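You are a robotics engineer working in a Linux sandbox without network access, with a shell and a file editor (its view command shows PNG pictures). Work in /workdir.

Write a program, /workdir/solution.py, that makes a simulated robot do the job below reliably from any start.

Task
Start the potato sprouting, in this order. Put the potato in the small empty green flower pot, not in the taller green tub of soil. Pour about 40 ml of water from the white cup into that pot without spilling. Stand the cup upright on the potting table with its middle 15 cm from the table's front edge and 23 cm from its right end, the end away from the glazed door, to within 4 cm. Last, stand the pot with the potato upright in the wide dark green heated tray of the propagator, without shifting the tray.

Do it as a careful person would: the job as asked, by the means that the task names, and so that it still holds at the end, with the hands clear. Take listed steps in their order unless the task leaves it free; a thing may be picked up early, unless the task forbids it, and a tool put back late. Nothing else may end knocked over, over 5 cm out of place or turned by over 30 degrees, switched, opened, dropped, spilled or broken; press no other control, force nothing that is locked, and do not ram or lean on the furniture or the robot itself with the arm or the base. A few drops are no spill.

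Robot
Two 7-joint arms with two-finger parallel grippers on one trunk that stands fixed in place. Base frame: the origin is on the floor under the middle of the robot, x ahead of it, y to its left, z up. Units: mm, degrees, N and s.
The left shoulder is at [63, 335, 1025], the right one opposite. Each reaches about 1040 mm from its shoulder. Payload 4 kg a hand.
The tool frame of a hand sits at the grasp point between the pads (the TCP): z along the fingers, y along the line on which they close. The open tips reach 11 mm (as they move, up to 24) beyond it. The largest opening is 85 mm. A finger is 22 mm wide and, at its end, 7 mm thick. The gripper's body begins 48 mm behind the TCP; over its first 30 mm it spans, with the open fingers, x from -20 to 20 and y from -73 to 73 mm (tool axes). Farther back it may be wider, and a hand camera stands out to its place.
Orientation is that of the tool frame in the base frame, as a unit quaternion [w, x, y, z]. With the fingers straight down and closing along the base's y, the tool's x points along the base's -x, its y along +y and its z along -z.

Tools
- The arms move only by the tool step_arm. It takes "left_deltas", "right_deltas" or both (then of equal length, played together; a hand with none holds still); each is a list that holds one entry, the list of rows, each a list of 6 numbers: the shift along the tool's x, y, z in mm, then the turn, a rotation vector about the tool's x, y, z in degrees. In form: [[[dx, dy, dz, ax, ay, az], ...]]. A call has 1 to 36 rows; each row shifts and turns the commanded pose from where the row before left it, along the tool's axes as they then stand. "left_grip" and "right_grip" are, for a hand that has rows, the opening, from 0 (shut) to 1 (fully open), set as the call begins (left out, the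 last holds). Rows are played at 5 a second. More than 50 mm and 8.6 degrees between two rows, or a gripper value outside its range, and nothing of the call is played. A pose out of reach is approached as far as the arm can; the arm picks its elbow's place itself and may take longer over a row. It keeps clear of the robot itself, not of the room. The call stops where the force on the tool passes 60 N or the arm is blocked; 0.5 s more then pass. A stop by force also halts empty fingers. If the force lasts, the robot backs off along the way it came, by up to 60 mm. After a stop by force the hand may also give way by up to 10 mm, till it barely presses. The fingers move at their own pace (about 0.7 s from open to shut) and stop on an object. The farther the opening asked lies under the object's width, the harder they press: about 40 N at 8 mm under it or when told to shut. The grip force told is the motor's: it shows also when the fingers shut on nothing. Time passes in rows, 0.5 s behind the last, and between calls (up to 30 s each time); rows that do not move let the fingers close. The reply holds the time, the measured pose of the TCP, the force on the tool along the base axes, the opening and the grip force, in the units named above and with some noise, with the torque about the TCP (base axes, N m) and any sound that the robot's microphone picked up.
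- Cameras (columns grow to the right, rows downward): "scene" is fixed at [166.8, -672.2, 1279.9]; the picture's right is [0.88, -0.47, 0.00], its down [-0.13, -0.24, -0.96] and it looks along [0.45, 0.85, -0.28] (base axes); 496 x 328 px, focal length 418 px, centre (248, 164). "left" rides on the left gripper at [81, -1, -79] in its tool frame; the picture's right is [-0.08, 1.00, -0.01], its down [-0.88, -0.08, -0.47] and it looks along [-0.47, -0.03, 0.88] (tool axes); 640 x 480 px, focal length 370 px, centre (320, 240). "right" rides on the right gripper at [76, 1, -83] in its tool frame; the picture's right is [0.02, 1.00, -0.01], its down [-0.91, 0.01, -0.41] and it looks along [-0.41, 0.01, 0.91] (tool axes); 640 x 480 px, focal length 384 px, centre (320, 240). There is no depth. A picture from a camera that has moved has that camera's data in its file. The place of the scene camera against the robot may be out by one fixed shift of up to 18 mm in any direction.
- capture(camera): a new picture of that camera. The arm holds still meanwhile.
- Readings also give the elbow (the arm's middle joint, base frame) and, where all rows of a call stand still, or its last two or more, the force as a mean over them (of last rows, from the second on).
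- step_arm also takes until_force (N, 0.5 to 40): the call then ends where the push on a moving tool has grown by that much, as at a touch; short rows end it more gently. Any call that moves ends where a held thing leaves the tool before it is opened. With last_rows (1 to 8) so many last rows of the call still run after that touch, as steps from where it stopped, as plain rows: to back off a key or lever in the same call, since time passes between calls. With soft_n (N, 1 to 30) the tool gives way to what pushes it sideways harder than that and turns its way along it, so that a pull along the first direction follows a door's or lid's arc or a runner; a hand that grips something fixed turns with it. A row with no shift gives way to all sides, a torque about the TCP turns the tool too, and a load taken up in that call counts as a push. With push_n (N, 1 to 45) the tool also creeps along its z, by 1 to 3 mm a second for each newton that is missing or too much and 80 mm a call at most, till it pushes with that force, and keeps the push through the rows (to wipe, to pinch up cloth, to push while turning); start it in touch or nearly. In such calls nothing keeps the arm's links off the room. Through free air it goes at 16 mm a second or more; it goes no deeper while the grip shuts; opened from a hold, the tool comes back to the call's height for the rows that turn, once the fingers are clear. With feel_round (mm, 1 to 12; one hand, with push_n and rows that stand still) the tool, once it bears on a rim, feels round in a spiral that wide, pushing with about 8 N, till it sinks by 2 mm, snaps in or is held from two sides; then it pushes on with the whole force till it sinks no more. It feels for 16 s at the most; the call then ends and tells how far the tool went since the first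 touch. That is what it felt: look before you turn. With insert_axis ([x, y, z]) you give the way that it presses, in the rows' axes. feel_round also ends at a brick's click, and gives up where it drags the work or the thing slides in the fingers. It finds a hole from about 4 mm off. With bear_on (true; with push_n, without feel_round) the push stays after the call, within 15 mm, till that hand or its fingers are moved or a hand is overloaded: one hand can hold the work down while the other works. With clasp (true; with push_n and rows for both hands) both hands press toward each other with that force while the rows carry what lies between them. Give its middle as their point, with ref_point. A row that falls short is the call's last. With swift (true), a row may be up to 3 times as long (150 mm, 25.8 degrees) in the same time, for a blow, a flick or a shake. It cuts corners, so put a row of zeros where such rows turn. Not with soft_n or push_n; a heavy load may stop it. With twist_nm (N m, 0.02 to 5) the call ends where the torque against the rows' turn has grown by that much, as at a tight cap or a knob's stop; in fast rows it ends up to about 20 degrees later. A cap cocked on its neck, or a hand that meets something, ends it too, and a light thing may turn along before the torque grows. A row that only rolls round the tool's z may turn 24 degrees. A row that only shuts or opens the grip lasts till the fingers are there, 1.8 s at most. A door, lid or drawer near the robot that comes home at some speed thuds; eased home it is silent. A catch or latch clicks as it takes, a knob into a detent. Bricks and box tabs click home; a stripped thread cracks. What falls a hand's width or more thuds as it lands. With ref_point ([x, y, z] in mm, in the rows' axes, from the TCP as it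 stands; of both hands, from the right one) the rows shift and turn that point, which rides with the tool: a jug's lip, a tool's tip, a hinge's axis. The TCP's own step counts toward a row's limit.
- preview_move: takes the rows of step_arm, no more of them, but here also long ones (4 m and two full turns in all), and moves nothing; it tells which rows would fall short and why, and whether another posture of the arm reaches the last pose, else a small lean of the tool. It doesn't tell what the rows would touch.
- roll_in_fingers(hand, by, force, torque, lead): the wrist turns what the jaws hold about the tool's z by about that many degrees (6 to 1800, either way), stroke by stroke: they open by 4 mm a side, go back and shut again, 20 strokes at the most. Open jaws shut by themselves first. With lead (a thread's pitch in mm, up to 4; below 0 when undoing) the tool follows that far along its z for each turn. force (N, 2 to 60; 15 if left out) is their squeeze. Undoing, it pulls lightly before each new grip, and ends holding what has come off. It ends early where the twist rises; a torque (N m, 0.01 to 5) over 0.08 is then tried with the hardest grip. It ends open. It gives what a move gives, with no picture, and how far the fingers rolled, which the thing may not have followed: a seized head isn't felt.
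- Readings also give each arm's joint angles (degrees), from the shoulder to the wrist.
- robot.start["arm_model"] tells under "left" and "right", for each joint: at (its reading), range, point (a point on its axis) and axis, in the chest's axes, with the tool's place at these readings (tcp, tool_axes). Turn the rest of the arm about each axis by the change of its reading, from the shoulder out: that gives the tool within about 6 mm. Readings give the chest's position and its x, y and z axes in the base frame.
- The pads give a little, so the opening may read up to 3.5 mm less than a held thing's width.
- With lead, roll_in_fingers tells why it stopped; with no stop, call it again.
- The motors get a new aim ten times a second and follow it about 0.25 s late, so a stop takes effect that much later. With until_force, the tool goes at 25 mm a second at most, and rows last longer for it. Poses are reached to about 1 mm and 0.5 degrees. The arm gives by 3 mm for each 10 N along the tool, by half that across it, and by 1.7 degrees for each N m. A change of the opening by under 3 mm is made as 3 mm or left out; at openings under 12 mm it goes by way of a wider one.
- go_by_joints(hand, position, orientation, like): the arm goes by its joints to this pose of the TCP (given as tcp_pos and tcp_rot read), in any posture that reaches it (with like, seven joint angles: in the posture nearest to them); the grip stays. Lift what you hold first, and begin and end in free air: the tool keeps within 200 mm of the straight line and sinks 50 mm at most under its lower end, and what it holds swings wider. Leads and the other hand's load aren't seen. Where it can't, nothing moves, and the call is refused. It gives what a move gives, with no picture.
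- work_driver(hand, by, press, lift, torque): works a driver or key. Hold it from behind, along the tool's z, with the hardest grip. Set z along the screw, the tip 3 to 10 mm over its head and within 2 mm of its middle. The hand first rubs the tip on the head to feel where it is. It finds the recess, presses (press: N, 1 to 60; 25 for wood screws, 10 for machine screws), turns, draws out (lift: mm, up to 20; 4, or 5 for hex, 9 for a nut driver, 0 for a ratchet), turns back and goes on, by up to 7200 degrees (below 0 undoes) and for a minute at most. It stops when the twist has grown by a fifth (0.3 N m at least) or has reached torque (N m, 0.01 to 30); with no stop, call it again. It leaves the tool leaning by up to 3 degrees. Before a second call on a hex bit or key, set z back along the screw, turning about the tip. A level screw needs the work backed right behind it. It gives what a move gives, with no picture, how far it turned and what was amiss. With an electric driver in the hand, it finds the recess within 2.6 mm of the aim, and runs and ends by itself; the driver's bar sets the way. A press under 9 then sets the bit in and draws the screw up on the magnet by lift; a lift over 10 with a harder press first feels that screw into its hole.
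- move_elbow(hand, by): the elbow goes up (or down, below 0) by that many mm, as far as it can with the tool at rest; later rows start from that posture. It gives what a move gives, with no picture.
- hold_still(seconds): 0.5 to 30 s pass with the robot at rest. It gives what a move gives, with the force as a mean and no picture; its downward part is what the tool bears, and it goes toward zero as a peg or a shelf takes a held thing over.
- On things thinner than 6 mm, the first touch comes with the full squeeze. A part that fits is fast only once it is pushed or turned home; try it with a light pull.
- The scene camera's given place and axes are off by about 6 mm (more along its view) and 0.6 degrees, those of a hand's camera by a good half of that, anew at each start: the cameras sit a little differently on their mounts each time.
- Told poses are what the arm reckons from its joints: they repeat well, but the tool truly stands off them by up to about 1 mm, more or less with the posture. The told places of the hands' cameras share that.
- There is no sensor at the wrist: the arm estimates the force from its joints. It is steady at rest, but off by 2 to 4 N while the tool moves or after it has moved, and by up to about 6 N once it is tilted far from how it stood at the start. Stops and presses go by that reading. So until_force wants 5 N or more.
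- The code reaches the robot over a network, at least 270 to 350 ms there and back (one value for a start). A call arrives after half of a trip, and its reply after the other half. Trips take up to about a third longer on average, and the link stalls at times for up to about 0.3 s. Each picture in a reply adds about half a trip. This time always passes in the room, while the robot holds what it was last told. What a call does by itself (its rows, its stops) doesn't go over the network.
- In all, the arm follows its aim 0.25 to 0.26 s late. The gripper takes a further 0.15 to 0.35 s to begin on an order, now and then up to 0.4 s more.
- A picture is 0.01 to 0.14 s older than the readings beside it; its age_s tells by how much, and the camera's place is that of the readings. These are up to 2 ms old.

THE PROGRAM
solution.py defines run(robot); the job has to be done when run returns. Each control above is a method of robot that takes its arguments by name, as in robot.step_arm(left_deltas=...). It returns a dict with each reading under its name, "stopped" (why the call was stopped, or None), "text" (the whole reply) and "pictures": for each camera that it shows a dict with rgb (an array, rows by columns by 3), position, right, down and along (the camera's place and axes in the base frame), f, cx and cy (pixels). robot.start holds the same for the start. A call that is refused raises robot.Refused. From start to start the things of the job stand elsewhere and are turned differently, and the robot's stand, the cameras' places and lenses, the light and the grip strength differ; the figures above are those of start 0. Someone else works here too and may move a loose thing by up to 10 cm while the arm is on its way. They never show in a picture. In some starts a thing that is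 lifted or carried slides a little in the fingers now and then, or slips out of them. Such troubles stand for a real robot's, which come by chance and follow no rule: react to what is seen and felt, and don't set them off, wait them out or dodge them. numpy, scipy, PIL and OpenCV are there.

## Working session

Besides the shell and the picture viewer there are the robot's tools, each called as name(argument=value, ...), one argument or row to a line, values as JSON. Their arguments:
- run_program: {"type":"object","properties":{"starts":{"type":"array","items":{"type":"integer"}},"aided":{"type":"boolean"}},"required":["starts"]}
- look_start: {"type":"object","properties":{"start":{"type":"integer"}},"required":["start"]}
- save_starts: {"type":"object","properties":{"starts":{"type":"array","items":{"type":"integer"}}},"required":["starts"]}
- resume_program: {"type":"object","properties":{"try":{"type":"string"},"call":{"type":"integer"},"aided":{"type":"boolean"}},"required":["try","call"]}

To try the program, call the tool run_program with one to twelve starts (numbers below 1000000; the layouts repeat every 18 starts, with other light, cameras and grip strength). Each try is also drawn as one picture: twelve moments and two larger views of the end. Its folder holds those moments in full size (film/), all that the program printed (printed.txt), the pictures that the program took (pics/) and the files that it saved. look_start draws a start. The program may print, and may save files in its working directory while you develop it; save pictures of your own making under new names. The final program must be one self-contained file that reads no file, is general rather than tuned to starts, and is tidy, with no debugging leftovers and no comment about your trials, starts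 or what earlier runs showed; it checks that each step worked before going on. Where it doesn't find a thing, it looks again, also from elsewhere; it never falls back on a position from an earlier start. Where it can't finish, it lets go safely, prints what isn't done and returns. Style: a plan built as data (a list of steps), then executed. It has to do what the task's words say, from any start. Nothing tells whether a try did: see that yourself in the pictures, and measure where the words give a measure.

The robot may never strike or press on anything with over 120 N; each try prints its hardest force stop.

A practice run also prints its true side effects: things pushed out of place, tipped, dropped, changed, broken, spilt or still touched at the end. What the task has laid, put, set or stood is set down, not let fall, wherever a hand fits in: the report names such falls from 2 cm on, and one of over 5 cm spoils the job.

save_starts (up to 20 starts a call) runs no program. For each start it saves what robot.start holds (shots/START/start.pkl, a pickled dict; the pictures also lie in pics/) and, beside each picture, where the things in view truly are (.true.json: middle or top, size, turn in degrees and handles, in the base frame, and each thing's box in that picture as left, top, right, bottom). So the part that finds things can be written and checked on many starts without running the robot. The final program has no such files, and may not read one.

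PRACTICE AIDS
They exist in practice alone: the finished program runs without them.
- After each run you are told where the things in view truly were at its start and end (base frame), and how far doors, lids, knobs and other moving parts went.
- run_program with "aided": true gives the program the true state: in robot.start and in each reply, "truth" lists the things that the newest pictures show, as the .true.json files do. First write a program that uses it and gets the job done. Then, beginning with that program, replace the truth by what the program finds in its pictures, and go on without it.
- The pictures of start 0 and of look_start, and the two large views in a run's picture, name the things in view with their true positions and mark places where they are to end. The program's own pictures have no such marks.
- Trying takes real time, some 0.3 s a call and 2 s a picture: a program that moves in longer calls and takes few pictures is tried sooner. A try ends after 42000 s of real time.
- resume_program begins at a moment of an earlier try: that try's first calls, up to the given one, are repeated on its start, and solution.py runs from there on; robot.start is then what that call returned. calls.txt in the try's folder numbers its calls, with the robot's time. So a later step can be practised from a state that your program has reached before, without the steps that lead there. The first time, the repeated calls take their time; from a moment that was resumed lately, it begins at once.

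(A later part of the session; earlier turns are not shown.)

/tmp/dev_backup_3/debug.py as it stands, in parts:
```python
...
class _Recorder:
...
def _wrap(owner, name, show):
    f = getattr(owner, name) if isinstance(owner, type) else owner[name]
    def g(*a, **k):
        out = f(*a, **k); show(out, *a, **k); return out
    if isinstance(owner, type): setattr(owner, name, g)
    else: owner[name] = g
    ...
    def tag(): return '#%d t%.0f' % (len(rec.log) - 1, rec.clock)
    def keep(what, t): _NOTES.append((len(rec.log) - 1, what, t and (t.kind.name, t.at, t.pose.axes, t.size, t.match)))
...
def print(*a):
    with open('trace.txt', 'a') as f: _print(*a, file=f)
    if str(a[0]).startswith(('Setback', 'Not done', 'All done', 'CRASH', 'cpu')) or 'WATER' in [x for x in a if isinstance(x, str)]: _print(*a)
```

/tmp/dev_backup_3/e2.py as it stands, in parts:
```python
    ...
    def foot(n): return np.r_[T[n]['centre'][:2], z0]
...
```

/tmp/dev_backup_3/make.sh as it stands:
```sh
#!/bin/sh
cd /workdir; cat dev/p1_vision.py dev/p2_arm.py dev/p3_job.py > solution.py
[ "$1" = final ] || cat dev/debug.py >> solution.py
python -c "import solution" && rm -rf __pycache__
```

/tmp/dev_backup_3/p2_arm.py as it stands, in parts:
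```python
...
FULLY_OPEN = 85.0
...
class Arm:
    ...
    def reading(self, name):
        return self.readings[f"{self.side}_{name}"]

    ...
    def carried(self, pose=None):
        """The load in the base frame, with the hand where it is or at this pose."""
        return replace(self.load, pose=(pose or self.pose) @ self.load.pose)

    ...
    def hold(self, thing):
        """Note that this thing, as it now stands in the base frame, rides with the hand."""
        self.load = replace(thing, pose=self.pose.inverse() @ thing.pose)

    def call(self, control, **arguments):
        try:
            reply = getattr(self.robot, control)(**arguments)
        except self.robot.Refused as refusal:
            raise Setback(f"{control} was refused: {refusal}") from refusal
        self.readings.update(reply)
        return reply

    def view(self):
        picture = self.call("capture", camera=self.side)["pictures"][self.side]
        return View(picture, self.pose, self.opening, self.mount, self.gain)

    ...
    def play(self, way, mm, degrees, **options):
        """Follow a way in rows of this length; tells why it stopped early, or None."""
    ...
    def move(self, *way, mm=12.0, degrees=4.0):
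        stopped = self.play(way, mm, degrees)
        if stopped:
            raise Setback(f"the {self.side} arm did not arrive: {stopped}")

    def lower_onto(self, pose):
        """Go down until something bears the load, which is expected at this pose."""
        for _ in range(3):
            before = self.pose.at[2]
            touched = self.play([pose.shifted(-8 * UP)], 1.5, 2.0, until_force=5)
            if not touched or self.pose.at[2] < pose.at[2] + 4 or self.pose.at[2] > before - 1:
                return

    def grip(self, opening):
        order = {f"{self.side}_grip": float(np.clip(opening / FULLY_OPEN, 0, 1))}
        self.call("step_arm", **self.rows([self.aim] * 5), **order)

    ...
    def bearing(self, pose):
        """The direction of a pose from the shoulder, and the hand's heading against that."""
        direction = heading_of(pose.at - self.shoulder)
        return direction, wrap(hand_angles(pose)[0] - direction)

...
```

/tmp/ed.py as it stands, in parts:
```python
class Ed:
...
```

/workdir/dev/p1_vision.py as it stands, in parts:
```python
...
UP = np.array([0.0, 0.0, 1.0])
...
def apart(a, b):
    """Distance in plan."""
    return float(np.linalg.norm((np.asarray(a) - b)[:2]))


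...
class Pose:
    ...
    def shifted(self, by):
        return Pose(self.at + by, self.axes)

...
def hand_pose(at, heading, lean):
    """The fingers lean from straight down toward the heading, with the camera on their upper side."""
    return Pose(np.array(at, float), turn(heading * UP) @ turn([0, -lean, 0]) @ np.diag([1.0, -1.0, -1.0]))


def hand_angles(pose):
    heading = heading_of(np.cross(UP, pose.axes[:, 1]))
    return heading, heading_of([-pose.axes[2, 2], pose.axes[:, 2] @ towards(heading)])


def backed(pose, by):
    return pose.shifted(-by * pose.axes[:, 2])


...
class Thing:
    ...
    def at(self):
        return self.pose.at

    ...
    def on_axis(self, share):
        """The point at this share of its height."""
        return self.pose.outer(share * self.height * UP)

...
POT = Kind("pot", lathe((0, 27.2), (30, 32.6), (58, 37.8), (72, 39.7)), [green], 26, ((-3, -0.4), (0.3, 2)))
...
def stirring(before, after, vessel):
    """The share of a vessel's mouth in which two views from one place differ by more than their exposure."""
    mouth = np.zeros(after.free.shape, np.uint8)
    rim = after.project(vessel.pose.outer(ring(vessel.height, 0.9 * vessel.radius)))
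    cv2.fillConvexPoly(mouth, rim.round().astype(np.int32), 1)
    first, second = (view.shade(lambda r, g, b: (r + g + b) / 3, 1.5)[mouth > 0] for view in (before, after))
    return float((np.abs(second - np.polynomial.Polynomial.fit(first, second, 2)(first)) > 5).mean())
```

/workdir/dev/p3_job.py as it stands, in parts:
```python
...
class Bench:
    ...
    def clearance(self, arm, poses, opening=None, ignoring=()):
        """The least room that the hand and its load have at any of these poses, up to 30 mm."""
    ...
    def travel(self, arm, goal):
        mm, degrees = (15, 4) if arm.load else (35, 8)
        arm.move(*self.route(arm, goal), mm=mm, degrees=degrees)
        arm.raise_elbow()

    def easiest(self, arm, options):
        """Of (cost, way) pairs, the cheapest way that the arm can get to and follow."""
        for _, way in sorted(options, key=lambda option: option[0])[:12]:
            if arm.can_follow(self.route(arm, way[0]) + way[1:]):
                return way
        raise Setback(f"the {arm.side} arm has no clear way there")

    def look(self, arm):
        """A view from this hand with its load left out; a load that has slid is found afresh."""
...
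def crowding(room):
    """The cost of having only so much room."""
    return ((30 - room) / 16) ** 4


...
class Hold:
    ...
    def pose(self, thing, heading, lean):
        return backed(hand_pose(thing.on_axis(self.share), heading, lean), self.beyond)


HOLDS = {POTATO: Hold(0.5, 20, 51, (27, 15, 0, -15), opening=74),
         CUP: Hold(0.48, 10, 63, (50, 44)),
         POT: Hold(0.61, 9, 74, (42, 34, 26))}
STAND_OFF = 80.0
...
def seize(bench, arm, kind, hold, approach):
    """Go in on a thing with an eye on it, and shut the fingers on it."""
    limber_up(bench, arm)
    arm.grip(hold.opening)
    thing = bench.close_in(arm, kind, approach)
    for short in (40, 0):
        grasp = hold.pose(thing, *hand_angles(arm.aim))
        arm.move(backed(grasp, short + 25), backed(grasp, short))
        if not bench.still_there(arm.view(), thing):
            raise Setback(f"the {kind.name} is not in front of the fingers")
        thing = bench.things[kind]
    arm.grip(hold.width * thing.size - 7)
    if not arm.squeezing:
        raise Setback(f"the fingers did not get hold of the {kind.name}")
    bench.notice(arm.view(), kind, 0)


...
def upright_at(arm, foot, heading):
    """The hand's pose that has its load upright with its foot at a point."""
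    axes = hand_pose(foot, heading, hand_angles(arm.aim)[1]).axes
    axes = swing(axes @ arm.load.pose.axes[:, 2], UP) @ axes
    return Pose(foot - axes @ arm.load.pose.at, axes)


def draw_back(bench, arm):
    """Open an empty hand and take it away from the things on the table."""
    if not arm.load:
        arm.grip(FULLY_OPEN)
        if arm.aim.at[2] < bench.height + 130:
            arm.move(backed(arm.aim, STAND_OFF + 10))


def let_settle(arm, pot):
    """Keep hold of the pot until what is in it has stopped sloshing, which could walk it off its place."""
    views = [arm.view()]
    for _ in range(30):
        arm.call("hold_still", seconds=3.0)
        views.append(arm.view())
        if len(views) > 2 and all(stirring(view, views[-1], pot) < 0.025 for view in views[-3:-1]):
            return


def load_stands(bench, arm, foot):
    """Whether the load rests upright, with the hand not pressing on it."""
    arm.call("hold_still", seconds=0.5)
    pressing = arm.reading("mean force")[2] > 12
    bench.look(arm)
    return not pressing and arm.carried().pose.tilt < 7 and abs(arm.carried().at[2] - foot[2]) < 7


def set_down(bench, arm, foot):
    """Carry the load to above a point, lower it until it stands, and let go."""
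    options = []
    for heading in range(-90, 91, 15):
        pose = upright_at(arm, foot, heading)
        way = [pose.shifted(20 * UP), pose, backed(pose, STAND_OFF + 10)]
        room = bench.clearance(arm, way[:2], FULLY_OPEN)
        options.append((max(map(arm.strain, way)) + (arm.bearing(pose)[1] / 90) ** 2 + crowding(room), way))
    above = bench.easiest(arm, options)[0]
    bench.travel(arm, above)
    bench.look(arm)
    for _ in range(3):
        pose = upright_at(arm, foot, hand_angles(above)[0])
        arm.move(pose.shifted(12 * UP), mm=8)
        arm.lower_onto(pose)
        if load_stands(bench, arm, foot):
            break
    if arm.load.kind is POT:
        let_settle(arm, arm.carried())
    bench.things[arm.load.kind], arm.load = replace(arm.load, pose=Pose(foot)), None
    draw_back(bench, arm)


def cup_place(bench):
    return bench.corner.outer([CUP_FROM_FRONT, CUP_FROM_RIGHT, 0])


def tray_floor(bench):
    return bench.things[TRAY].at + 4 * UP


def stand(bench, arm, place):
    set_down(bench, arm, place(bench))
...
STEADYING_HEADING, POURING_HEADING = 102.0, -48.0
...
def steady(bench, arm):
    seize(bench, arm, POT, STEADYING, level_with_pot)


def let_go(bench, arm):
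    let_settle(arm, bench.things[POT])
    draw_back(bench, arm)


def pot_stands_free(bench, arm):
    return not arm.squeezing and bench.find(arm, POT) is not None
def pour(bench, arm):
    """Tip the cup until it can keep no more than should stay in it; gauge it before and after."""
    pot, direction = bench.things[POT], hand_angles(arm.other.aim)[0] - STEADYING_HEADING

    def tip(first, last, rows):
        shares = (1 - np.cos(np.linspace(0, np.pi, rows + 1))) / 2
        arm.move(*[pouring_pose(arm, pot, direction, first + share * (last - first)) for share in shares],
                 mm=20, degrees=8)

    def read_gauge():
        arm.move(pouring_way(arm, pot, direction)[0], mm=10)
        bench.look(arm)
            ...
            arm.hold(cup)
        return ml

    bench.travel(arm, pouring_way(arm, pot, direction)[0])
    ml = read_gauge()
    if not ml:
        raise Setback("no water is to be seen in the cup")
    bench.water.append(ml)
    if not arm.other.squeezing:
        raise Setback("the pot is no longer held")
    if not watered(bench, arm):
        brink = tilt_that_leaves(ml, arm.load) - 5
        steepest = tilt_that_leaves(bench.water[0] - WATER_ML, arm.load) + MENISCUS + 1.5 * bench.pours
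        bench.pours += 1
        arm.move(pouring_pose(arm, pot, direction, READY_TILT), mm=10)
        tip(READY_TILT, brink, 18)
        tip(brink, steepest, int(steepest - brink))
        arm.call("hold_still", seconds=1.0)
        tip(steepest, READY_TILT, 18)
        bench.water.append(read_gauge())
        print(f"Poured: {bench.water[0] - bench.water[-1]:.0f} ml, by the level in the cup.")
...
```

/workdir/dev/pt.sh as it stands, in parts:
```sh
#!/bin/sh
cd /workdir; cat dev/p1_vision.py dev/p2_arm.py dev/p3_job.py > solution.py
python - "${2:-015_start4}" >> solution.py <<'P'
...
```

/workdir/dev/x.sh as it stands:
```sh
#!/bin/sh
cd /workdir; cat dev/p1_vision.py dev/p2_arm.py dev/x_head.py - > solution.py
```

```bash
cd /workdir; cat dev/p1_vision.py | head -c 29500
```

```text
"""Pot the potato, water it, put the cup aside and stand the pot in the propagator.

Lengths are in mm, angles in degrees and places in the base frame unless said otherwise.
"""
from contextlib import suppress
from dataclasses import dataclass, field, replace
from functools import lru_cache
from itertools import product

import cv2
import numpy as np
from scipy import ndimage
from scipy.optimize import brentq, least_squares, minimize
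from scipy.spatial import ConvexHull
from scipy.spatial.transform import Rotation

UP = np.array([0.0, 0.0, 1.0])


# ---------------------------------------------------------------- geometry

def turn(vector):
    """The matrix of a rotation vector."""
    return Rotation.from_rotvec(np.asarray(vector, float), degrees=True).as_matrix()


def turn_vector(matrix):
    return Rotation.from_matrix(matrix).as_rotvec(degrees=True)


def swing(direction, onto):
    """The least turn that takes one direction onto another."""
    return Rotation.align_vectors([onto], [direction])[0].as_matrix()


def towards(heading):
    return np.array([np.cos(np.radians(heading)), np.sin(np.radians(heading)), 0.0])


def heading_of(vector):
    return float(np.degrees(np.arctan2(vector[1], vector[0])))


def wrap(angle):
    return (angle + 180.0) % 360.0 - 180.0


def apart(a, b):
    """Distance in plan."""
    return float(np.linalg.norm((np.asarray(a) - b)[:2]))


@dataclass
class Pose:
    at: np.ndarray
    axes: np.ndarray = field(default_factory=lambda: np.eye(3))

    def __matmul__(self, other):
        return Pose(self.outer(other.at), self.axes @ other.axes)

    def inverse(self):
        return Pose(-self.at @ self.axes, self.axes.T)

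    def outer(self, points):
        """Points of this frame in the frame that holds it."""
        return np.asarray(points, float) @ self.axes.T + self.at

    def inner(self, points):
        return (np.asarray(points, float) - self.at) @ self.axes

    def shifted(self, by):
        return Pose(self.at + by, self.axes)

    @property
    def tilt(self):
        return float(np.degrees(np.arccos(np.clip(self.axes[2, 2], -1, 1))))


def ring(height, radius, count=48):
    angle = np.linspace(0, 2 * np.pi, count, endpoint=False)
    return np.stack([radius * np.cos(angle), radius * np.sin(angle), np.full(count, height)], -1)


def box_corners(low, high):
    return np.array(list(product(*zip(low, high))), float)


def finger_boxes(opening):
    """The two fingers as boxes (low corner, high corner) in the tool frame."""
    y = opening / 2
    tip = np.sqrt(57.0 ** 2 - (y - 5.2) ** 2) - 32.0
    finger = [((-11, y, tip - 38), (11, y + 7, tip)),
              ((-8, y, tip - 44), (8, y + 14, tip - 11)),
              ((-14, y, tip - 62), (14, y + 18, tip - 37)),
              ((-19, y - 4, tip - 100), (19, y + 31, tip - 45))]
    return finger + [((lo[0], -hi[1], lo[2]), (hi[0], -lo[1], hi[2])) for lo, hi in finger]


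def hand_pose(at, heading, lean):
    """The fingers lean from straight down toward the heading, with the camera on their upper side."""
    return Pose(np.array(at, float), turn(heading * UP) @ turn([0, -lean, 0]) @ np.diag([1.0, -1.0, -1.0]))


def hand_angles(pose):
    heading = heading_of(np.cross(UP, pose.axes[:, 1]))
    return heading, heading_of([-pose.axes[2, 2], pose.axes[:, 2] @ towards(heading)])


def backed(pose, by):
    return pose.shifted(-by * pose.axes[:, 2])


def subdivide(start, way, mm, degrees):
    """Poses along a way, no farther apart than this."""
    for goal in way:
        shift, spin = goal.at - start.at, turn_vector(start.axes.T @ goal.axes)
        count = int(np.ceil(max(np.linalg.norm(shift) / mm, np.linalg.norm(spin) / degrees) - 1e-6))
        for share in np.linspace(0, 1, count + 1)[1:]:
            yield Pose(start.at + share * shift, start.axes @ turn(share * spin))
        start = goal


# ---------------------------------------------------------------- pictures

class View:
    """A hand camera's picture, with the camera's place and colour cast corrected."""

    def __init__(self, picture, tool, opening, mount=None, gain=1.0):
        axes = np.column_stack([picture[k] for k in ("right", "down", "along")])
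        self.camera = Pose(np.array(picture["position"], float), axes) @ (mount or Pose(np.zeros(3)))
        self.tool = tool
        self.focal = picture["f"]
        self.centre = np.array([picture["cx"], picture["cy"]]) - 0.5
        self.rgb = (picture["rgb"] * gain).astype(np.float32)
        self.free = np.ones(self.rgb.shape[:2], np.float32)
        for box in finger_boxes(opening):
            self.cover(tool.outer(box_corners(*box)))

    def project(self, points):
        seen = self.camera.inner(points)
        return self.centre + self.focal * seen[..., :2] / np.maximum(seen[..., 2:], 1.0)

    def cover(self, points):
        """Leave out the part of the picture that a body with these corners hides."""
        hull = cv2.convexHull(self.project(points).round().astype(np.int32))
        cv2.fillConvexPoly(self.free, hull, 0)
        cv2.polylines(self.free, [hull], True, 0, 7)

    def shows(self, points):
        """The share of these points that is in plain sight."""
        return float(sample(self.free, self.project(points)).mean())

    def pixels_per_mm(self, point):
        return self.focal / max(self.camera.inner(point)[2], 30.0)

    def shade(self, colour, blur=0.8):
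        return cv2.GaussianBlur(colour(*cv2.split(self.rgb)).astype(np.float32), (0, 0), blur)


def sample(image, pixels, outside=0.0):
    return ndimage.map_coordinates(image, [pixels[..., 1], pixels[..., 0]], order=1, cval=outside)


def climb(score, start, steps):
    """The point near the start at which a score is highest."""
    for _ in range(2):
        options = {"initial_simplex": np.vstack([start, start + np.diag(steps)]), "xatol": 0.01, "fatol": 0.01}
        start = minimize(lambda x: -score(x), start, method="Nelder-Mead", options=options).x
    return start


def pad_edges(inset):
    """Points along the edges of the pale sides of the open finger pads, in the tool frame."""
    inner, outer, back, tip = 44.05 + inset, 49.25 - inset, -26.3 + inset, 8.05 - inset
    edge = [(inner, z) for z in np.linspace(-24, 4, 10)] + [(outer, z) for z in np.linspace(-24, -2, 10)]
    edge += list(product(np.linspace(45, 48.3, 6), (back, tip)))
    return np.array([(11.0, side * y, z) for side in (-1, 1) for y, z in edge])


def calibrate(view):
    """How a camera truly sits on its bracket, and its white balance, from the fingers it sees."""
    pale = view.shade(lambda r, g, b: np.minimum(np.minimum(r, g), b), 1.0)

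    def pixels(inset, shift, roll):
        seen = (view.camera.inner(view.tool.outer(pad_edges(inset))) - shift) @ turn(roll * UP)
        return view.project(view.camera.outer(seen))

    def contrast(gap, shift, roll):
        return np.fmax(sample(pale, pixels(gap, shift, roll)) - sample(pale, pixels(-gap, shift, roll), np.nan), 0)

    shifts = np.array(list(product(range(-10, 11), range(-10, 11), range(-18, 19))), float)
    best = np.r_[shifts[np.minimum(contrast(1.0, shifts[:, None], 0.0), 50).mean(1).argmax()], 0.0]
    best = climb(lambda x: contrast(0.3, x[:3], x[3]).mean(), best, [0.4] * 4)
    grey = np.array([np.median(sample(plane, pixels(2.0, best[:3], best[3]))) for plane in cv2.split(view.rgb)])
    return Pose(best[:3], turn(best[3] * UP)), np.array([0.965, 1.0, 1.04]) * grey.mean() / grey


# ---------------------------------------------------------------- things

class Kind:
    """The shape and colour of a sort of thing; its frame has the origin on the table under it.

    colours are functions of red, green and blue, one of which is higher on the thing than round it, by
    about contrast. hue gives the ranges of log(red / green) and log(green / blue) on it. yaws are the
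    turns to try when searching, and slack is how far its true outline may lie from that of the points.
    """

    def __init__(self, name, points, colours=(), contrast=20.0, hue=None, yaws=(0,), slack=1.5):
        self.name, self.points, self.colours, self.contrast = name, points, colours, contrast
        self.hue, self.yaws, self.slack = hue, yaws, slack
        self.faces = np.unique(ConvexHull(points).equations.round(4), axis=0)


@dataclass
class Thing:
    kind: Kind
    pose: Pose
    size: float = 1.0
    match: float = 0.0

    @property
    def at(self):
        return self.pose.at

    @property
    def points(self):
        return self.pose.outer(self.kind.points * self.size)

    @property
    def height(self):
        return self.kind.points[:, 2].max() * self.size

    @property
    def radius(self):
        return np.hypot(*self.kind.points[:, :2].T).max() * self.size

    def on_axis(self, share):
        """The point at this share of its height."""
        return self.pose.outer(share * self.height * UP)

    def gap(self, points):
        """How far the nearest of these points is outside the thing, at least."""
        inner, faces = self.pose.inner(points) / self.size, self.kind.faces
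        return float((inner @ faces[:, :3].T + faces[:, 3]).max(1).min() * self.size)


def lathe(*profile, count=48):
    return np.vstack([ring(height, radius, count) for height, radius in profile])


def green(r, g, b):
    return 145 * np.log((g + 80) / (r + 80))


def dark_green(r, g, b):
    return 100 * np.clip(np.log((g + 10) / (r + 10)), 0, 0.25)


def white(r, g, b):
    return np.minimum(r, b) - 0.5 * np.maximum(r, g)


def yellow(r, g, b):
    return 50 * np.log(np.maximum(np.minimum(r, g) - b, 0) + 10)


def shaded_yellow(r, g, b):
    return 140 * np.log((np.minimum(r, g) + 35) / (b + 35))


def red(r, g, b):
    return r - 1.3 * g


def brown(r, g, b):
    return np.clip((np.log((r + 10) / (b + 10)) - 0.1) / 0.2, 0, 1)


BALL = lathe(*[(1 - np.cos(a), np.sin(a)) for a in np.linspace(0.1, np.pi - 0.1, 11)], count=24)
# The tray's back wall is higher than the others, which from the front looks like a deeper tray.
BASIN = np.vstack([ring(0, 8, 16) + corner for corner in box_corners((-98, -172, 0), (123, 172, 49))])

POTATO = Kind("potato", BALL * [32.5, 26, 24], [yellow, shaded_yellow], 30, ((-0.05, 0.4), (0.2, 1.3)),
              (0, 45, 90, 135), 2.5)
POT = Kind("pot", lathe((0, 27.2), (30, 32.6), (58, 37.8), (72, 39.7)), [green], 26, ((-3, -0.4), (0.3, 2)))
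CUP = Kind("cup", lathe((0, 25), (1, 26.8), (3, 27.8), (36, 30.7), (70.3, 33.9)), [white], 40,
           ((-0.15, 0.12), (-0.2, 0.15)))
TRAY = Kind("tray", BASIN, [dark_green], 20, ((-1.2, -0.2), (0.05, 0.8)), range(-15, 16, 3), 4.0)
CLAY_POT = Kind("clay pot", lathe((0, 41), (87, 57), (108, 60)), [red], 25, ((0.4, 2), (0, 1.5)), slack=2.5)
TUB = Kind("tub", lathe((0, 44), (120, 52)), [green], 30, ((-3, -0.3), (0.2, 2)), slack=2.5)

# Parts of the propagator to keep clear of, in the frame of its tray.
FITTINGS = (Kind("front wall", box_corners((-107, -181, 0), (-100, 181, 49))),
            Kind("back wall", box_corners((100, -181, 0), (107, 181, 75))),
            Kind("left wall", box_corners((-107, 174, 0), (107, 181, 49))),
            Kind("right wall", box_corners((-107, -181, 0), (107, -174, 49))),
            Kind("dial", box_corners((-135, 83, 0), (-100, 117, 42))),
            Kind("grow light", box_corners((-55, -185, 315), (135, 185, 360))))


@lru_cache
def hand_parts(opening):
    """The fingers, palm, camera and wrist as bodies with points all over them, in the tool frame."""
    boxes = finger_boxes(opening) + [((-20, -40, -78), (20, 40, -48)), ((30, -30, -125), (108, 30, -62))]
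    shapes = [np.array(list(product(*np.linspace(low, high, 4).T))) for low, high in boxes]
    shapes.append(lathe(*[(z, 46) for z in range(-80, -360, -25)], count=16))
    return [Kind("hand", points) for points in shapes]


def hand_points(opening):
    return np.vstack([part.points for part in hand_parts(round(opening))])


def outline(view, thing, count=90):
    """Even samples round a thing's outline: weights over its points, and outward normals in the picture."""
    pixels = view.project(thing.points)
    first = cv2.convexHull(pixels.astype(np.float32), returnPoints=False).ravel()
    second = np.roll(first, -1)
    sides = pixels[second] - pixels[first]
    lengths = np.linalg.norm(sides, axis=1) + 1e-9
    ends = np.cumsum(lengths)
    along = (np.arange(count) + 0.5) * ends[-1] / count
    side = np.searchsorted(ends, along)
    share = (ends[side] - along) / lengths[side]
    weights = np.zeros((count, len(pixels)))
    weights[np.arange(count), first[side]] = share
    weights[np.arange(count), second[side]] += 1 - share
    return weights, sides[side][:, ::-1] * [1, -1] / lengths[side, None]


def edges_near(view, shades, thing, reach):
    """Where the thing's colour ends within reach of its outline, for the part that is in plain sight."""
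    weights, normals = outline(view, thing)
    pixels = view.project(weights @ thing.points)
    span = max(2.5, reach * view.pixels_per_mm(thing.points.mean(0)))
    offsets = np.arange(-span, span + 0.01, 0.25)
    lines = pixels[:, None] + offsets[:, None] * normals[:, None]
    inside, outside = lines - normals[:, None], lines + normals[:, None]
    clear = np.minimum(sample(view.free, inside), sample(view.free, outside)) > 0.99
    fall = np.max([sample(shade, inside) - sample(shade, outside) for shade in shades], 0) * clear
    best = (fall * (1 - 0.4 * (offsets / span) ** 2)).argmax(1)
    rows = np.arange(len(best))
    in_sight = clear[:, len(offsets) // 2]
    strong = in_sight & (fall[rows, best] > 3.0)
    return weights[strong], normals[strong], lines[rows, best][strong], in_sight


def fit(thing, views, leeway, reaches=(14, 8, 4, 2)):
    """Move a thing until its outline lies on the edges in the views.

    leeway tells how far each of x, y, z, the turns about them and the size may be from the guess.
    The result's match is the share of the outline in sight that lies on an edge.
    """
    leeway, slack = np.array(leeway, float), thing.kind.slack
    loose = leeway > 0
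    shaded = [(view, [view.shade(colour) for colour in thing.kind.colours]) for view in views]

    def moved(amounts):
        change = np.zeros(7)
        change[loose] = amounts * leeway[loose]
        pose = Pose(thing.at + change[:3], turn(change[3:6]) @ thing.pose.axes)
        return Thing(thing.kind, pose, thing.size + change[6])

    def misses(amounts, found):
        points = moved(amounts).points
        return [((view.project(weights @ points) - pixels) * normals).sum(1) / view.pixels_per_mm(points.mean(0))
                for view, (weights, normals, pixels, _) in zip(views, found)]

    amounts = np.zeros(loose.sum())
    for reach in np.maximum(reaches, 1.5 * slack):
        found = [edges_near(view, shades, moved(amounts), reach) for view, shades in shaded]
        amounts = least_squares(lambda a: np.concatenate(misses(a, found) + [np.tile(a / 4, 16)]), amounts,
                                loss="cauchy", f_scale=reach / 4, max_nfev=12).x
    found = [edges_near(view, shades, moved(amounts), 4 * slack) for view, shades in shaded]
    shares = [(np.abs(miss) < slack).sum() / max(in_sight.sum(), 0.4 * len(in_sight))
              for miss, (*_, in_sight) in zip(misses(amounts, found), found)]
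    return replace(moved(amounts), match=float(min(shares)))


def square_grid(half, pitch):
    steps = np.arange(-(half // pitch), half // pitch + 1) * pitch
    return np.array([(x, y, 0.0) for x, y in product(steps, steps)])


def guesses(view, kind, near, within, count=4):
    """The poses near a point on the table at which the view looks most like this kind of thing."""
    shades = np.array([view.shade(colour, 1.5) for colour in kind.colours])
    shades[:, view.free == 0] = shades[:, [0, -1]] = shades[:, :, [0, -1]] = np.nan
    band = 3 + np.ptp(kind.points[:, 0]) // 40
    offsets, found = square_grid(40, band), []

    def shades_at(pixels):
        pixels = np.clip(pixels + 0.5, 0, np.array(view.free.shape[::-1]) - 1).astype(int)
        return shades[:, pixels[..., 1], pixels[..., 0]]

    for cell, yaw in product(square_grid(within + 39, 80), kind.yaws):
        thing = Thing(kind, Pose(near + cell, turn(yaw * UP)))
        if view.shows(thing.on_axis(0.5) + offsets) == 0:
            continue
        weights, normals = outline(view, thing, 32)
        pixels = view.project(weights @ thing.points + offsets[:, None])
        step = normals * band * view.pixels_per_mm(thing.on_axis(0.5))
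        falls = np.tanh((shades_at(pixels - step) - shades_at(pixels + step)).max(0) / kind.contrast)
        scores = np.nansum(falls, 1) / np.maximum(np.isfinite(falls).sum(1), 20)
        found.append((scores.max(), thing.pose.shifted(offsets[scores.argmax()])))
    poses = []
    for score, pose in sorted(found, key=lambda pair: -pair[0]):
        if score > 0.3 and len(poses) < count and all(apart(pose.at, other.at) > 25 for other in poses):
            poses.append(pose)
    return poses


def stands_out(view, thing):
    """By how much a thing differs from its surroundings; zero if it is out of sight or its hue is wrong."""
    weights, normals = outline(view, thing)
    pixels = view.project(weights @ thing.points)
    step = normals * max(2.0, 1.5 * thing.kind.slack * view.pixels_per_mm(thing.points.mean(0)))
    clear = np.minimum(sample(view.free, pixels - step), sample(view.free, pixels + step)) > 0.99
    if clear.mean() < 0.3:
        return 0.0
    inside, outside = (np.array([sample(plane, (pixels + side * step)[clear]) for plane in cv2.split(view.rgb)])
                       for side in (-1, 1))
    hues = np.median(-np.diff(np.log(inside + 2), axis=0), axis=1)
    if not all(low < hue < high for hue, (low, high) in zip(hues, thing.kind.hue)):
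        return 0.0
    return float(np.quantile(np.max([colour(*inside) - colour(*outside) for colour in thing.kind.colours], 0), 0.25))


def likeness(view, thing, expected=None):
    """Above zero if the view bears the thing out, which takes less where it was expected; higher is better."""
    least_match, least_score = (0.55, 0.65) if expected and apart(thing.at, expected.at) < 8 else (0.65, 0.86)
    contrast = stands_out(view, thing) / thing.kind.contrast
    score = thing.match + 0.3 * min(contrast, 2.0)
    plausible = thing.match > least_match and contrast > 0.25 and abs(thing.size - 1) < 0.15
    return score if plausible and score > least_score else 0.0


def best_of(view, kind, poses, expected=None):
    """The upright thing of this kind that the view shows at about one of these poses, or None."""
    leeway = [30, 30, 0, 0, 0, 60 * (len(kind.yaws) > 1), 0.03]
    things = [fit(Thing(kind, pose), [view], leeway) for pose in poses]
    best = max(things, key=lambda thing: likeness(view, thing, expected), default=None)
    return best if best and likeness(view, best, expected) else None


def holds_potato(view, pot):
    """Whether a view down into the pot shows something brown in it."""
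    disc = np.vstack([ring(45, radius, 4 * radius) for radius in range(2, 24, 2)])
    r, g, b = (sample(plane, view.project(pot.pose.outer(disc))) for plane in cv2.split(view.rgb))
    return ((r > 0.9 * g) & (r > 1.2 * b + 4)).mean() > 0.2


def table_corner(view, height):
    """The table's front right corner, with x toward the back and y along the front edge, or None."""
    shade, steps, best = view.shade(brown, 1.2), np.arange(-300, 301, 2.0), (0.0, None)
    grid = square_grid(300, 2).reshape(len(steps), len(steps), 3)
    for yaw in np.arange(-15, 15.1, 0.5):
        frame = Pose(np.r_[view.camera.at[:2], height], turn(yaw * UP))
        pixels = view.project(frame.outer(grid))
        plan = np.where(sample(view.free, pixels) > 0.99, sample(shade, pixels), np.nan)
        front, end = (np.nansum(np.gradient(plan, axis=axis), 1 - axis) for axis in (0, 1))
        i, j = front.argmax(), end.argmax()
        if min(front[i], end[j]) > 8 and front[i] + end[j] > best[0] and np.nanmean(plan[i:i + 100, j:j + 100]) > 0.7:
            best = front[i] + end[j], frame @ Pose(np.array([steps[i], steps[j], 0.0]))
    return best[1]


# ---------------------------------------------------------------- water

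CUP_FLOOR, CUP_RIM = 3.2, 70.3


def bore(height):
    """The inner radius of a cup of size 1."""
    return 25.8 + 7.2 * (height - CUP_FLOOR) / (CUP_RIM - CUP_FLOOR)


def water_below(level, tilt=0.0):
    """The ml in a cup of size 1 whose axis meets the water's surface at this height."""
    height = np.linspace(CUP_FLOOR, CUP_RIM, 800)
    dry = np.clip((height - level) / (bore(height) * np.tan(np.radians(tilt)) + 1e-6), -1, 1)
    area = bore(height) ** 2 * (np.arccos(dry) - dry * np.sqrt(1 - dry ** 2))
    return area.mean() * (CUP_RIM - CUP_FLOOR) / 1000


def tilt_that_leaves(ml, cup):
    def excess(tilt):
        return water_below(CUP_RIM - bore(CUP_RIM) * np.tan(np.radians(tilt)), tilt) * cup.size ** 3 - ml

    return brentq(excess, 0, 85) if ml > 1 else 86.0


def gauge(view, cup):
    """The ml in a cup that is seen from above, and the cup with its axis set through the water's middle.

    The water shows as a disc that is bluer than the cup's wall; it looks larger the higher it stands.
    """
    blue = view.shade(lambda r, g, b: np.log((b + 10) / (r + 10)), 1.0)
    light = view.shade(lambda r, g, b: np.log(r + g + b + 30), 0.7)
    circle, mouth = ring(0, cup.size, 60), cup.on_axis(1)

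    def middle(disc):
        return cup.pose.outer(disc * UP * cup.size) + disc * [1, 1, 0]

    def steps(shade, disc, gap):
        inside, outside = (view.project(middle(disc) + circle * (bore(disc[..., 2:]) + by)) for by in (-gap, gap))
        return (sample(shade, inside) - sample(shade, outside)) * sample(view.free, outside)

    def edge(disc):
        return np.tanh(10 * steps(blue, disc, 0.6)).mean() + np.tanh(3 * np.abs(steps(light, disc, 0.3))).mean()

    discs = np.vstack([square_grid(8, 1.0) + level * UP for level in range(4, 56, 2)])
    disc = discs[np.tanh(10 * steps(blue, discs[:, None], 1.0)).mean(1).argmax()]
    disc = climb(edge, disc, [0.5, 0.5, 1.5])
    if np.median(steps(blue, disc, 1.0)) < 0.04:
        return 0.0, cup
    axes = swing(cup.pose.axes[:, 2], mouth - middle(disc)) @ cup.pose.axes
    return water_below(disc[2]) * cup.size ** 3, replace(cup, pose=Pose(mouth - cup.height * axes[:, 2], axes))


def stirring(before, after, vessel):
    """The share of a vessel's mouth in which two views from one place differ by more than their exposure."""
    mouth = np.zeros(after.free.shape, np.uint8)
    rim = after.project(vessel.pose.outer(ring(vessel.height, 0.9 * vessel.radius)))
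    cv2.fillConvexPoly(mouth, rim.round().astype(np.int32), 1)
    first, second = (view.shade(lambda r, g, b: (r + g + b) / 3, 1.5)[mouth > 0] for view in (before, after))
    return float((np.abs(second - np.polynomial.Polynomial.fit(first, second, 2)(first)) > 5).mean())
```

```bash
cd /workdir; cat dev/x_head.py; cat runs/049_start1008/printed.txt | head -120; ls runs | tail -30; cat /tmp/ed.py
```

```text
import time, pickle
def calibrate(v): return Pose(np.zeros(3)), 1.0
class X:
    def __init__(s, robot):
        s.robot=robot; rd=dict(robot.start); p=next(iter(robot.start['pictures'].values()))
        robot.start['pictures'].setdefault('left',p); robot.start['pictures'].setdefault('right',p)
        s.l,s.r=Arm(robot,'left',rd),Arm(robot,'right',rd); s.l.other,s.r.other=s.r,s.l; s.rd=rd; s.t=time.time(); s.c=rd['clock']
    def T(s,n): return next((o for o in s.rd.get('truth') or [] if o['name']==n),None)
    def say(s,w):
        f=lambda o:o and (*map(int,o['centre']),int(o['yaw']),o['tilt'])
        s.rate=(time.time()-s.t)/max(s.rd['clock']-s.c,.01)
        print(w,'t%.0f'%s.rd['clock'],'rate %.1f'%s.rate,f(s.T('nursery pot')),f(s.T('potato')),np.round(s.r.reading('force'),1).tolist(),s.r.opening)
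        s.t=time.time(); s.c=s.rd['clock']
    def wait(s,w,n):
        s.say(w); R=[]
        for i in range(n):
            t=time.time(); s.r.call('hold_still',seconds=3); R.append(round((time.time()-t)/3.5,1))
            if R[-1]<2.5: break
        s.r.view(); s.say('  '+str(R)); return R[-1]<2.5
down z-15.9 G23.8 t218 rate 2.2 (751, 36, 944, 8, 2) (753, 34, 939, -30, 41) [-1.6, 0.3, -1.7] 71.2
more 0.0 z-16.8 G12.1 t220 rate 6.9 (750, 35, 942, 8, 0) (752, 33, 938, -34, 41) [-0.9, 0.8, -1.1] 72.5
   slide False z-18.1 G5.7 t221 rate 2.4 (751, 35, 942, 8, 0) (753, 33, 938, -33, 41) [0.3, 0.5, 0.4] 72.9
   slide False z-18.1 G6.8 t223 rate 2.7 (751, 35, 942, 8, 0) (753, 33, 938, -33, 41) [-0.4, -0.1, 2.9] 72.9
   slide False z-18.5 G6.8 t225 rate 2.2 (751, 35, 942, 8, 0) (753, 33, 938, -33, 41) [-0.9, -0.5, 4.3] 72.9
  shut z-16.4 G21.2 t231 rate 3.6 (751, 35, 942, 8, 0) (752, 34, 938, -33, 41) [-0.5, 0.6, -1.6] 71.6
more 0.5 z-16.5 G3.8 t233 rate 2.0 (751, 35, 942, 8, 0) (753, 33, 938, -33, 40) [-0.2, 0.7, -2.4] 73.3
   slide False z-16.6 G4.7 t235 rate 2.3 (751, 35, 942, 8, 0) (753, 33, 938, -33, 40) [-0.5, 0.5, 0.5] 73.3
   slide False z-17.8 G4.3 t237 rate 1.9 (751, 35, 942, 8, 0) (753, 33, 938, -33, 40) [-0.7, 0.4, 1.6] 73.3
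   slide False z-19.8 G3.8 t238 rate 1.9 (751, 36, 942, 8, 0) (753, 33, 938, -33, 40) [-0.4, 0.8, 1.4] 73.3
  shut z-16.3 G21.1 t244 rate 1.7 (751, 36, 942, 8, 0) (753, 34, 938, -33, 41) [-2.3, 0.9, -0.6] 71.6
more 1.0 z-16.6 G1.0 t246 rate 8.2 (751, 36, 942, 8, 0) (753, 35, 938, -31, 41) [-1.1, -0.1, -3.5] 73.5
   slide False z-18.1 G2.3 t248 rate 2.6 (751, 36, 942, 8, 0) (754, 34, 938, -31, 41) [-0.7, 0.3, -1.9] 73.5
   slide False z-20.3 G2.0 t249 rate 2.4 (751, 36, 942, 8, 0) (753, 34, 938, -32, 40) [-0.6, 0.1, -2.1] 73.5
   slide False z-22.9 G1.4 t251 rate 2.4 (751, 36, 942, 8, 0) (753, 34, 938, -33, 39) [-1.0, 0.0, -2.4] 73.3
  shut z-16.7 G21.3 t256 rate 1.8 (751, 36, 942, 8, 0) (753, 34, 938, -33, 41) [-0.8, 0.1, -2.6] 71.6
more 1.5 z-16.8 G0.0 t258 rate 2.1 (751, 36, 942, 8, 0) (754, 33, 938, -33, 40) [-0.4, 0.5, -3.5] 73.9
   slide False z-19.0 G0.1 t260 rate 1.3 (751, 36, 942, 8, 0) (754, 33, 938, -33, 40) [0.3, 0.9, -3.2] 73.9
   slide False z-21.1 G0.1 t262 rate 1.8 (751, 36, 942, 8, 0) (754, 33, 938, -33, 40) [0.2, 0.7, -2.5] 73.9
   slide False z-23.0 G0.1 t263 rate 1.3 (751, 36, 942, 8, 0) (754, 33, 938, -33, 40) [-0.1, 0.5, -2.2] 73.9
  shut z-16.1 G20.6 t269 rate 1.6 (752, 37, 942, 8, 0) (754, 35, 938, -33, 41) [0.5, 0.0, -0.1] 71.6
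more 2.0 z-17.3 G0.4 t271 rate 2.2 (752, 36, 942, 7, 0) (754, 34, 938, -33, 40) [-1.4, 0.5, -1.5] 73.9
   slide False z-18.8 G0.1 t272 rate 1.8 (752, 36, 942, 7, 0) (754, 34, 938, -33, 40) [-1.4, 0.5, -1.3] 73.9
   slide False z-21.1 G0.1 t274 rate 1.8 (752, 36, 942, 7, 0) (754, 34, 938, -33, 40) [-1.2, 0.1, -0.8] 73.9
   slide False z-23.2 G0.1 t276 rate 1.8 (752, 36, 942, 7, 0) (754, 34, 938, -33, 40) [-0.7, 0.2, -0.8] 73.9
  shut z-16.5 G21.0 t282 rate 1.5 (753, 36, 942, 7, 0) (755, 34, 938, -33, 41) [-1.0, 1.0, -0.8] 71.6
more 2.5 z-17.5 G0.1 t283 rate 1.8 (753, 36, 942, 7, 0) (755, 34, 938, -34, 40) [-1.6, 0.9, -2.5] 73.9
   slide False z-18.7 G0.0 t285 rate 1.1 (753, 36, 942, 7, 0) (755, 34, 938, -34, 40) [-1.7, 1.4, -2.1] 73.9
   slide False z-21.2 G0.3 t287 rate 1.5 (752, 36, 942, 7, 0) (755, 34, 938, -33, 40) [-1.3, 1.1, -1.8] 73.9
   slide False z-22.9 G0.0 t288 rate 1.8 (752, 36, 942, 7, 0) (755, 34, 938, -33, 40) [-1.5, 1.7, -2.2] 73.9
  shut z-16.6 G20.2 t294 rate 5.2 (753, 36, 942, 7, 0) (755, 34, 938, -33, 41) [-2.4, 1.1, -2.6] 71.6
042_start215
042_start22
042_start235
042_start239
042_start242
042_start245
042_start28
043_start1000
043_start1001
043_start1002
043_start1003
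043_start1004
043_start1005
044_start1006
044_start1007
044_start1008
044_start1009
044_start1010
044_start1011
044_start1012
044_start1013
044_start1014
044_start1015
044_start1016
044_start1017
045_start1013
046_start1013
047_start1001
048_start1008
049_start1008
class Ed:
    def __init__(s,p): s.p='/workdir/dev/'+p; s.t=open(s.p).read()
    def __call__(s,a,b,n=1):
        assert s.t.count(a)==n,(a,s.t.count(a)); s.t=s.t.replace(a,b); open(s.p,'w').write(s.t)
```

```bash
cd /workdir; cat dev/settle.py; python dev/settle.py 043 2>&1 | cut -c1-220 | head -30; python dev/settle.py 044 2>&1 | cut -c1-220 | head -40; grep -n "" runs/044_start1013/calls.txt | sed -n 68,84p | cut -c1-150
```

```text
import sys,glob,re
for run in sorted(sum([glob.glob(f'/workdir/runs/{a}*') for a in sys.argv[1:]],[])):
    s=''.join(l.split()[3][0] for l in open(run+'/calls.txt'))
    print(run.split('/')[-1],[len(m)//2 for m in re.findall('(?:hc){2,}',s)],end='; ')
043_start1000 [5, 2]; 043_start1001 [24, 2]; 043_start1002 [11, 2]; 043_start1003 [12, 2]; 043_start1004 [5, 2]; 043_start1005 [5, 2]; 
044_start1006 [4, 2]; 044_start1007 [10, 2]; 044_start1008 [2, 2]; 044_start1009 [4, 2]; 044_start1010 [15, 2]; 044_start1011 [7, 3]; 044_start1012 [4, 2]; 044_start1013 [2, 30]; 044_start1014 [5, 2]; 044_start1015 [3, 2
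68:68 115.5 s capture
69:69 116.2 s preview_move
70:70 118.2 s step_arm
71:71 118.6 s capture
72:72 120.0 s step_arm
73:73 123.0 s step_arm
74:74 124.4 s hold_still
75:75 124.8 s capture
76:76 125.4 s capture
77:77 129.4 s hold_still
78:78 129.7 s capture
79:79 133.8 s hold_still
80:80 134.1 s capture
81:81 136.6 s step_arm
82:82 139.1 s step_arm
83:83 140.9 s step_arm
84:84 141.5 s preview_move
```

```bash
cd /workdir; cat > /tmp/e1.py <<'E'
import sys; sys.path.insert(0,'/tmp')
from ed import Ed
rep=Ed('p2_arm.py')
rep('''        """Go down until something bears the load, which is expected at this pose."""
        for _ in range(3):
            before = self.pose.at[2]
            touched = self.play([pose.shifted(-8 * UP)], 1.5, 2.0, until_force=5)
            if not touched or self.pose.at[2] < pose.at[2] + 4 or self.pose.at[2] > before - 1:
                return
''','''        """Go down until something bears the load, at about this pose; a touch counts when it comes again."""
        below = [pose.shifted(-9 * UP)]
        self.play(below, 1.2, 2.0, until_force=6)
        for _ in range(4):
            before = self.pose.at[2]
            if not self.play(below, 1.0, 2.0, until_force=10):
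                return
            if self.pose.at[2] > before - 0.7:
                return self.move(self.aim.shifted(-0.7 * UP))
''')
rep=Ed('p3_job.py')
a=rep.t.index('def let_settle'); b=rep.t.index('def cup_place')
rep(rep.t[a:b],'''def load_stands(bench, arm, foot):
    """Whether the load rests upright, with the hand not pressing on it."""
    arm.call("hold_still", seconds=0.5)
    pressing = arm.reading("mean force")[2] > 12
    bench.look(arm)
    return not pressing and arm.carried().pose.tilt < 7 and abs(arm.carried().at[2] - foot[2]) < 7


def touch_down(bench, arm, foot):
    """Lower the load from just above a point until it stands there; the fingers stay shut."""
    heading = hand_angles(arm.aim)[0]
    bench.look(arm)
    for _ in range(3):
        pose = upright_at(arm, foot, heading)
        arm.move(pose.shifted(10 * UP), mm=5)
        arm.lower_onto(pose)
        if load_stands(bench, arm, foot):
            break
    bench.things[arm.load.kind], arm.load = arm.carried(), None


def is_still(arm, pot):
    """Whether nothing stirs in the pot for some seconds."""
    first = arm.view()
    for _ in range(2):
        arm.call("hold_still", seconds=2.5)
        if stirring(first, arm.view(), pot) > 0.025:
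            return False
    return True


def calms_down(arm, pot):
    return any(is_still(arm, pot) for _ in range(6))


def eases_off(arm, pot):
    """Slacken the grip, seat the pot with it and open a little, for as long as the water stays still."""
    for wider, lower in ((0.5, 4), (4, 0)):
        arm.grip(arm.opening + wider)
        arm.move(arm.aim.shifted(-lower * UP), mm=0.8)
        if not is_still(arm, pot):
            return False
    return True


def let_go(bench, arm):
    """Leave the pot to stand alone once its water is still: sloshing walks so light a pot off its place.

    Water that goes on sloshing comes to rest while the pot is held just clear of what it stood on.
    """
    for _ in range(4):
        if arm.load:
            calms_down(arm, arm.carried())
            touch_down(bench, arm, bench.things[POT].at)
        pot, held, width = bench.things[POT], arm.aim, arm.opening
        if not arm.squeezing or calms_down(arm, pot) and eases_off(arm, pot):
            return draw_back(bench, arm)
        arm.move(held, mm=1)
        arm.grip(width - 4.5)
        arm.hold(pot)
        arm.move(held.shifted(8 * UP), mm=2)
    touch_down(bench, arm, bench.things[POT].at)
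    draw_back(bench, arm)


def set_down(bench, arm, foot):
    """Carry the load to above a point, lower it until it stands, and let go."""
    options = []
    for heading in range(-90, 91, 15):
        pose = upright_at(arm, foot, heading)
        way = [pose.shifted(20 * UP), pose, backed(pose, STAND_OFF + 10)]
        room = bench.clearance(arm, way[:2], FULLY_OPEN)
        options.append((max(map(arm.strain, way)) + (arm.bearing(pose)[1] / 90) ** 2 + crowding(room), way))
    if apart(arm.carried().at, foot) > 10 or arm.carried().at[2] > foot[2] + 30:
        bench.travel(arm, bench.easiest(arm, options)[0])
    release = let_go if arm.load.kind is POT else draw_back
    touch_down(bench, arm, foot)
    release(bench, arm)


''')
rep('''def let_go(bench, arm):
    let_settle(arm, bench.things[POT])
    draw_back(bench, arm)


''','')
E
python /tmp/e1.py; grep -n "let_settle" dev/*.py
```

```text
dev/debug.py:42:    _wrap(globals(), 'let_settle', lambda out, arm, v: keep('settle', v))
```

```bash
cd /workdir; cat > /tmp/e2.py <<'E'
import sys; sys.path.insert(0,'/tmp')
from ed import Ed
rep=Ed('p3_job.py')
rep("arm.load = arm.carried(), None","arm.load = replace(arm.load, pose=Pose(foot)), None")
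a=rep.t.index('    for _ in range(4):\n        if arm.load:\n            calms'); b=rep.t.index('def cup_place')
rep(rep.t[a:b],'''    for _ in range(4):
        pot, held = bench.things[POT], arm.aim
        if not arm.load:
            if not arm.squeezing or (calms_down(arm, pot) and eases_off(arm, pot)):
                break
            arm.move(held, mm=1)
            arm.grip(HOLDS[POT].shut_on(pot))
            arm.hold(pot)
            arm.move(held.shifted(10 * UP), mm=2)
        calms_down(arm, arm.carried())
        touch_down(bench, arm, pot.at)
    draw_back(bench, arm)


def above_place(bench, arm, foot):
    """The best pose from which to stand the load at a point and draw the hand back."""
    options = []
    for heading in range(-90, 91, 15):
        pose = upright_at(arm, foot, heading)
        way = [pose.shifted(20 * UP), pose, backed(pose, STAND_OFF + 10)]
        room = bench.clearance(arm, way[:2], FULLY_OPEN)
        options.append((max(map(arm.strain, way)) + (arm.bearing(pose)[1] / 90) ** 2 + crowding(room), way))
    return bench.easiest(arm, options)[0]


def set_down(bench, arm, foot):
    """Carry the load to above a point, lower it until it stands, and let go."""
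    release = let_go if arm.load.kind is POT else draw_back
    if np.linalg.norm(arm.carried().at - foot) > 25:
        bench.travel(arm, above_place(bench, arm, foot))
    touch_down(bench, arm, foot)
    release(bench, arm)


''')
rep('''        return backed(hand_pose(thing.on_axis(self.share), heading, lean), self.beyond)
''','''        return backed(hand_pose(thing.on_axis(self.share), heading, lean), self.beyond)

    def shut_on(self, thing):
        """The opening to ask for a firm grip that does not crush."""
        return self.width * thing.size - 7
''')
rep("arm.grip(hold.width * thing.size - 7)","arm.grip(hold.shut_on(thing))")
rep('''    pot, direction = bench.things[POT], hand_angles(arm.other.aim)[0] - STEADYING_HEADING
''','''    if not arm.other.squeezing:
        draw_back(bench, arm.other)
        steady(bench, arm.other)
    pot, direction = bench.things[POT], hand_angles(arm.other.aim)[0] - STEADYING_HEADING
''')
rep=Ed('debug.py')
rep("_wrap(globals(), 'let_settle', lambda out, arm, v: keep('settle', v))","_wrap(globals(), 'stirring', lambda out, a, b, v: print(tag(), 'stir', round(out, 3), 'w', rec.log[-2][1].get('right_gripper_width'), rec.log[-2][1].get('right_gripper_force'), 'F', rec.log[-2][1].get('right_mean force'), 'rate', round(rec.log[-2][1]['real'] / 3, 1)))")
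rep=Ed('p2_arm.py')
rep('''                return self.move(self.aim.shifted(-0.7 * UP))
''','''                self.move(self.aim.shifted(-0.7 * UP))
                return
''')
E
python /tmp/e2.py; sh dev/make.sh; df -h /workdir | tail -1; du -sh runs
```

```text
/dev/vda        252G  7.2G   75G   9% /
3.8G	runs
```

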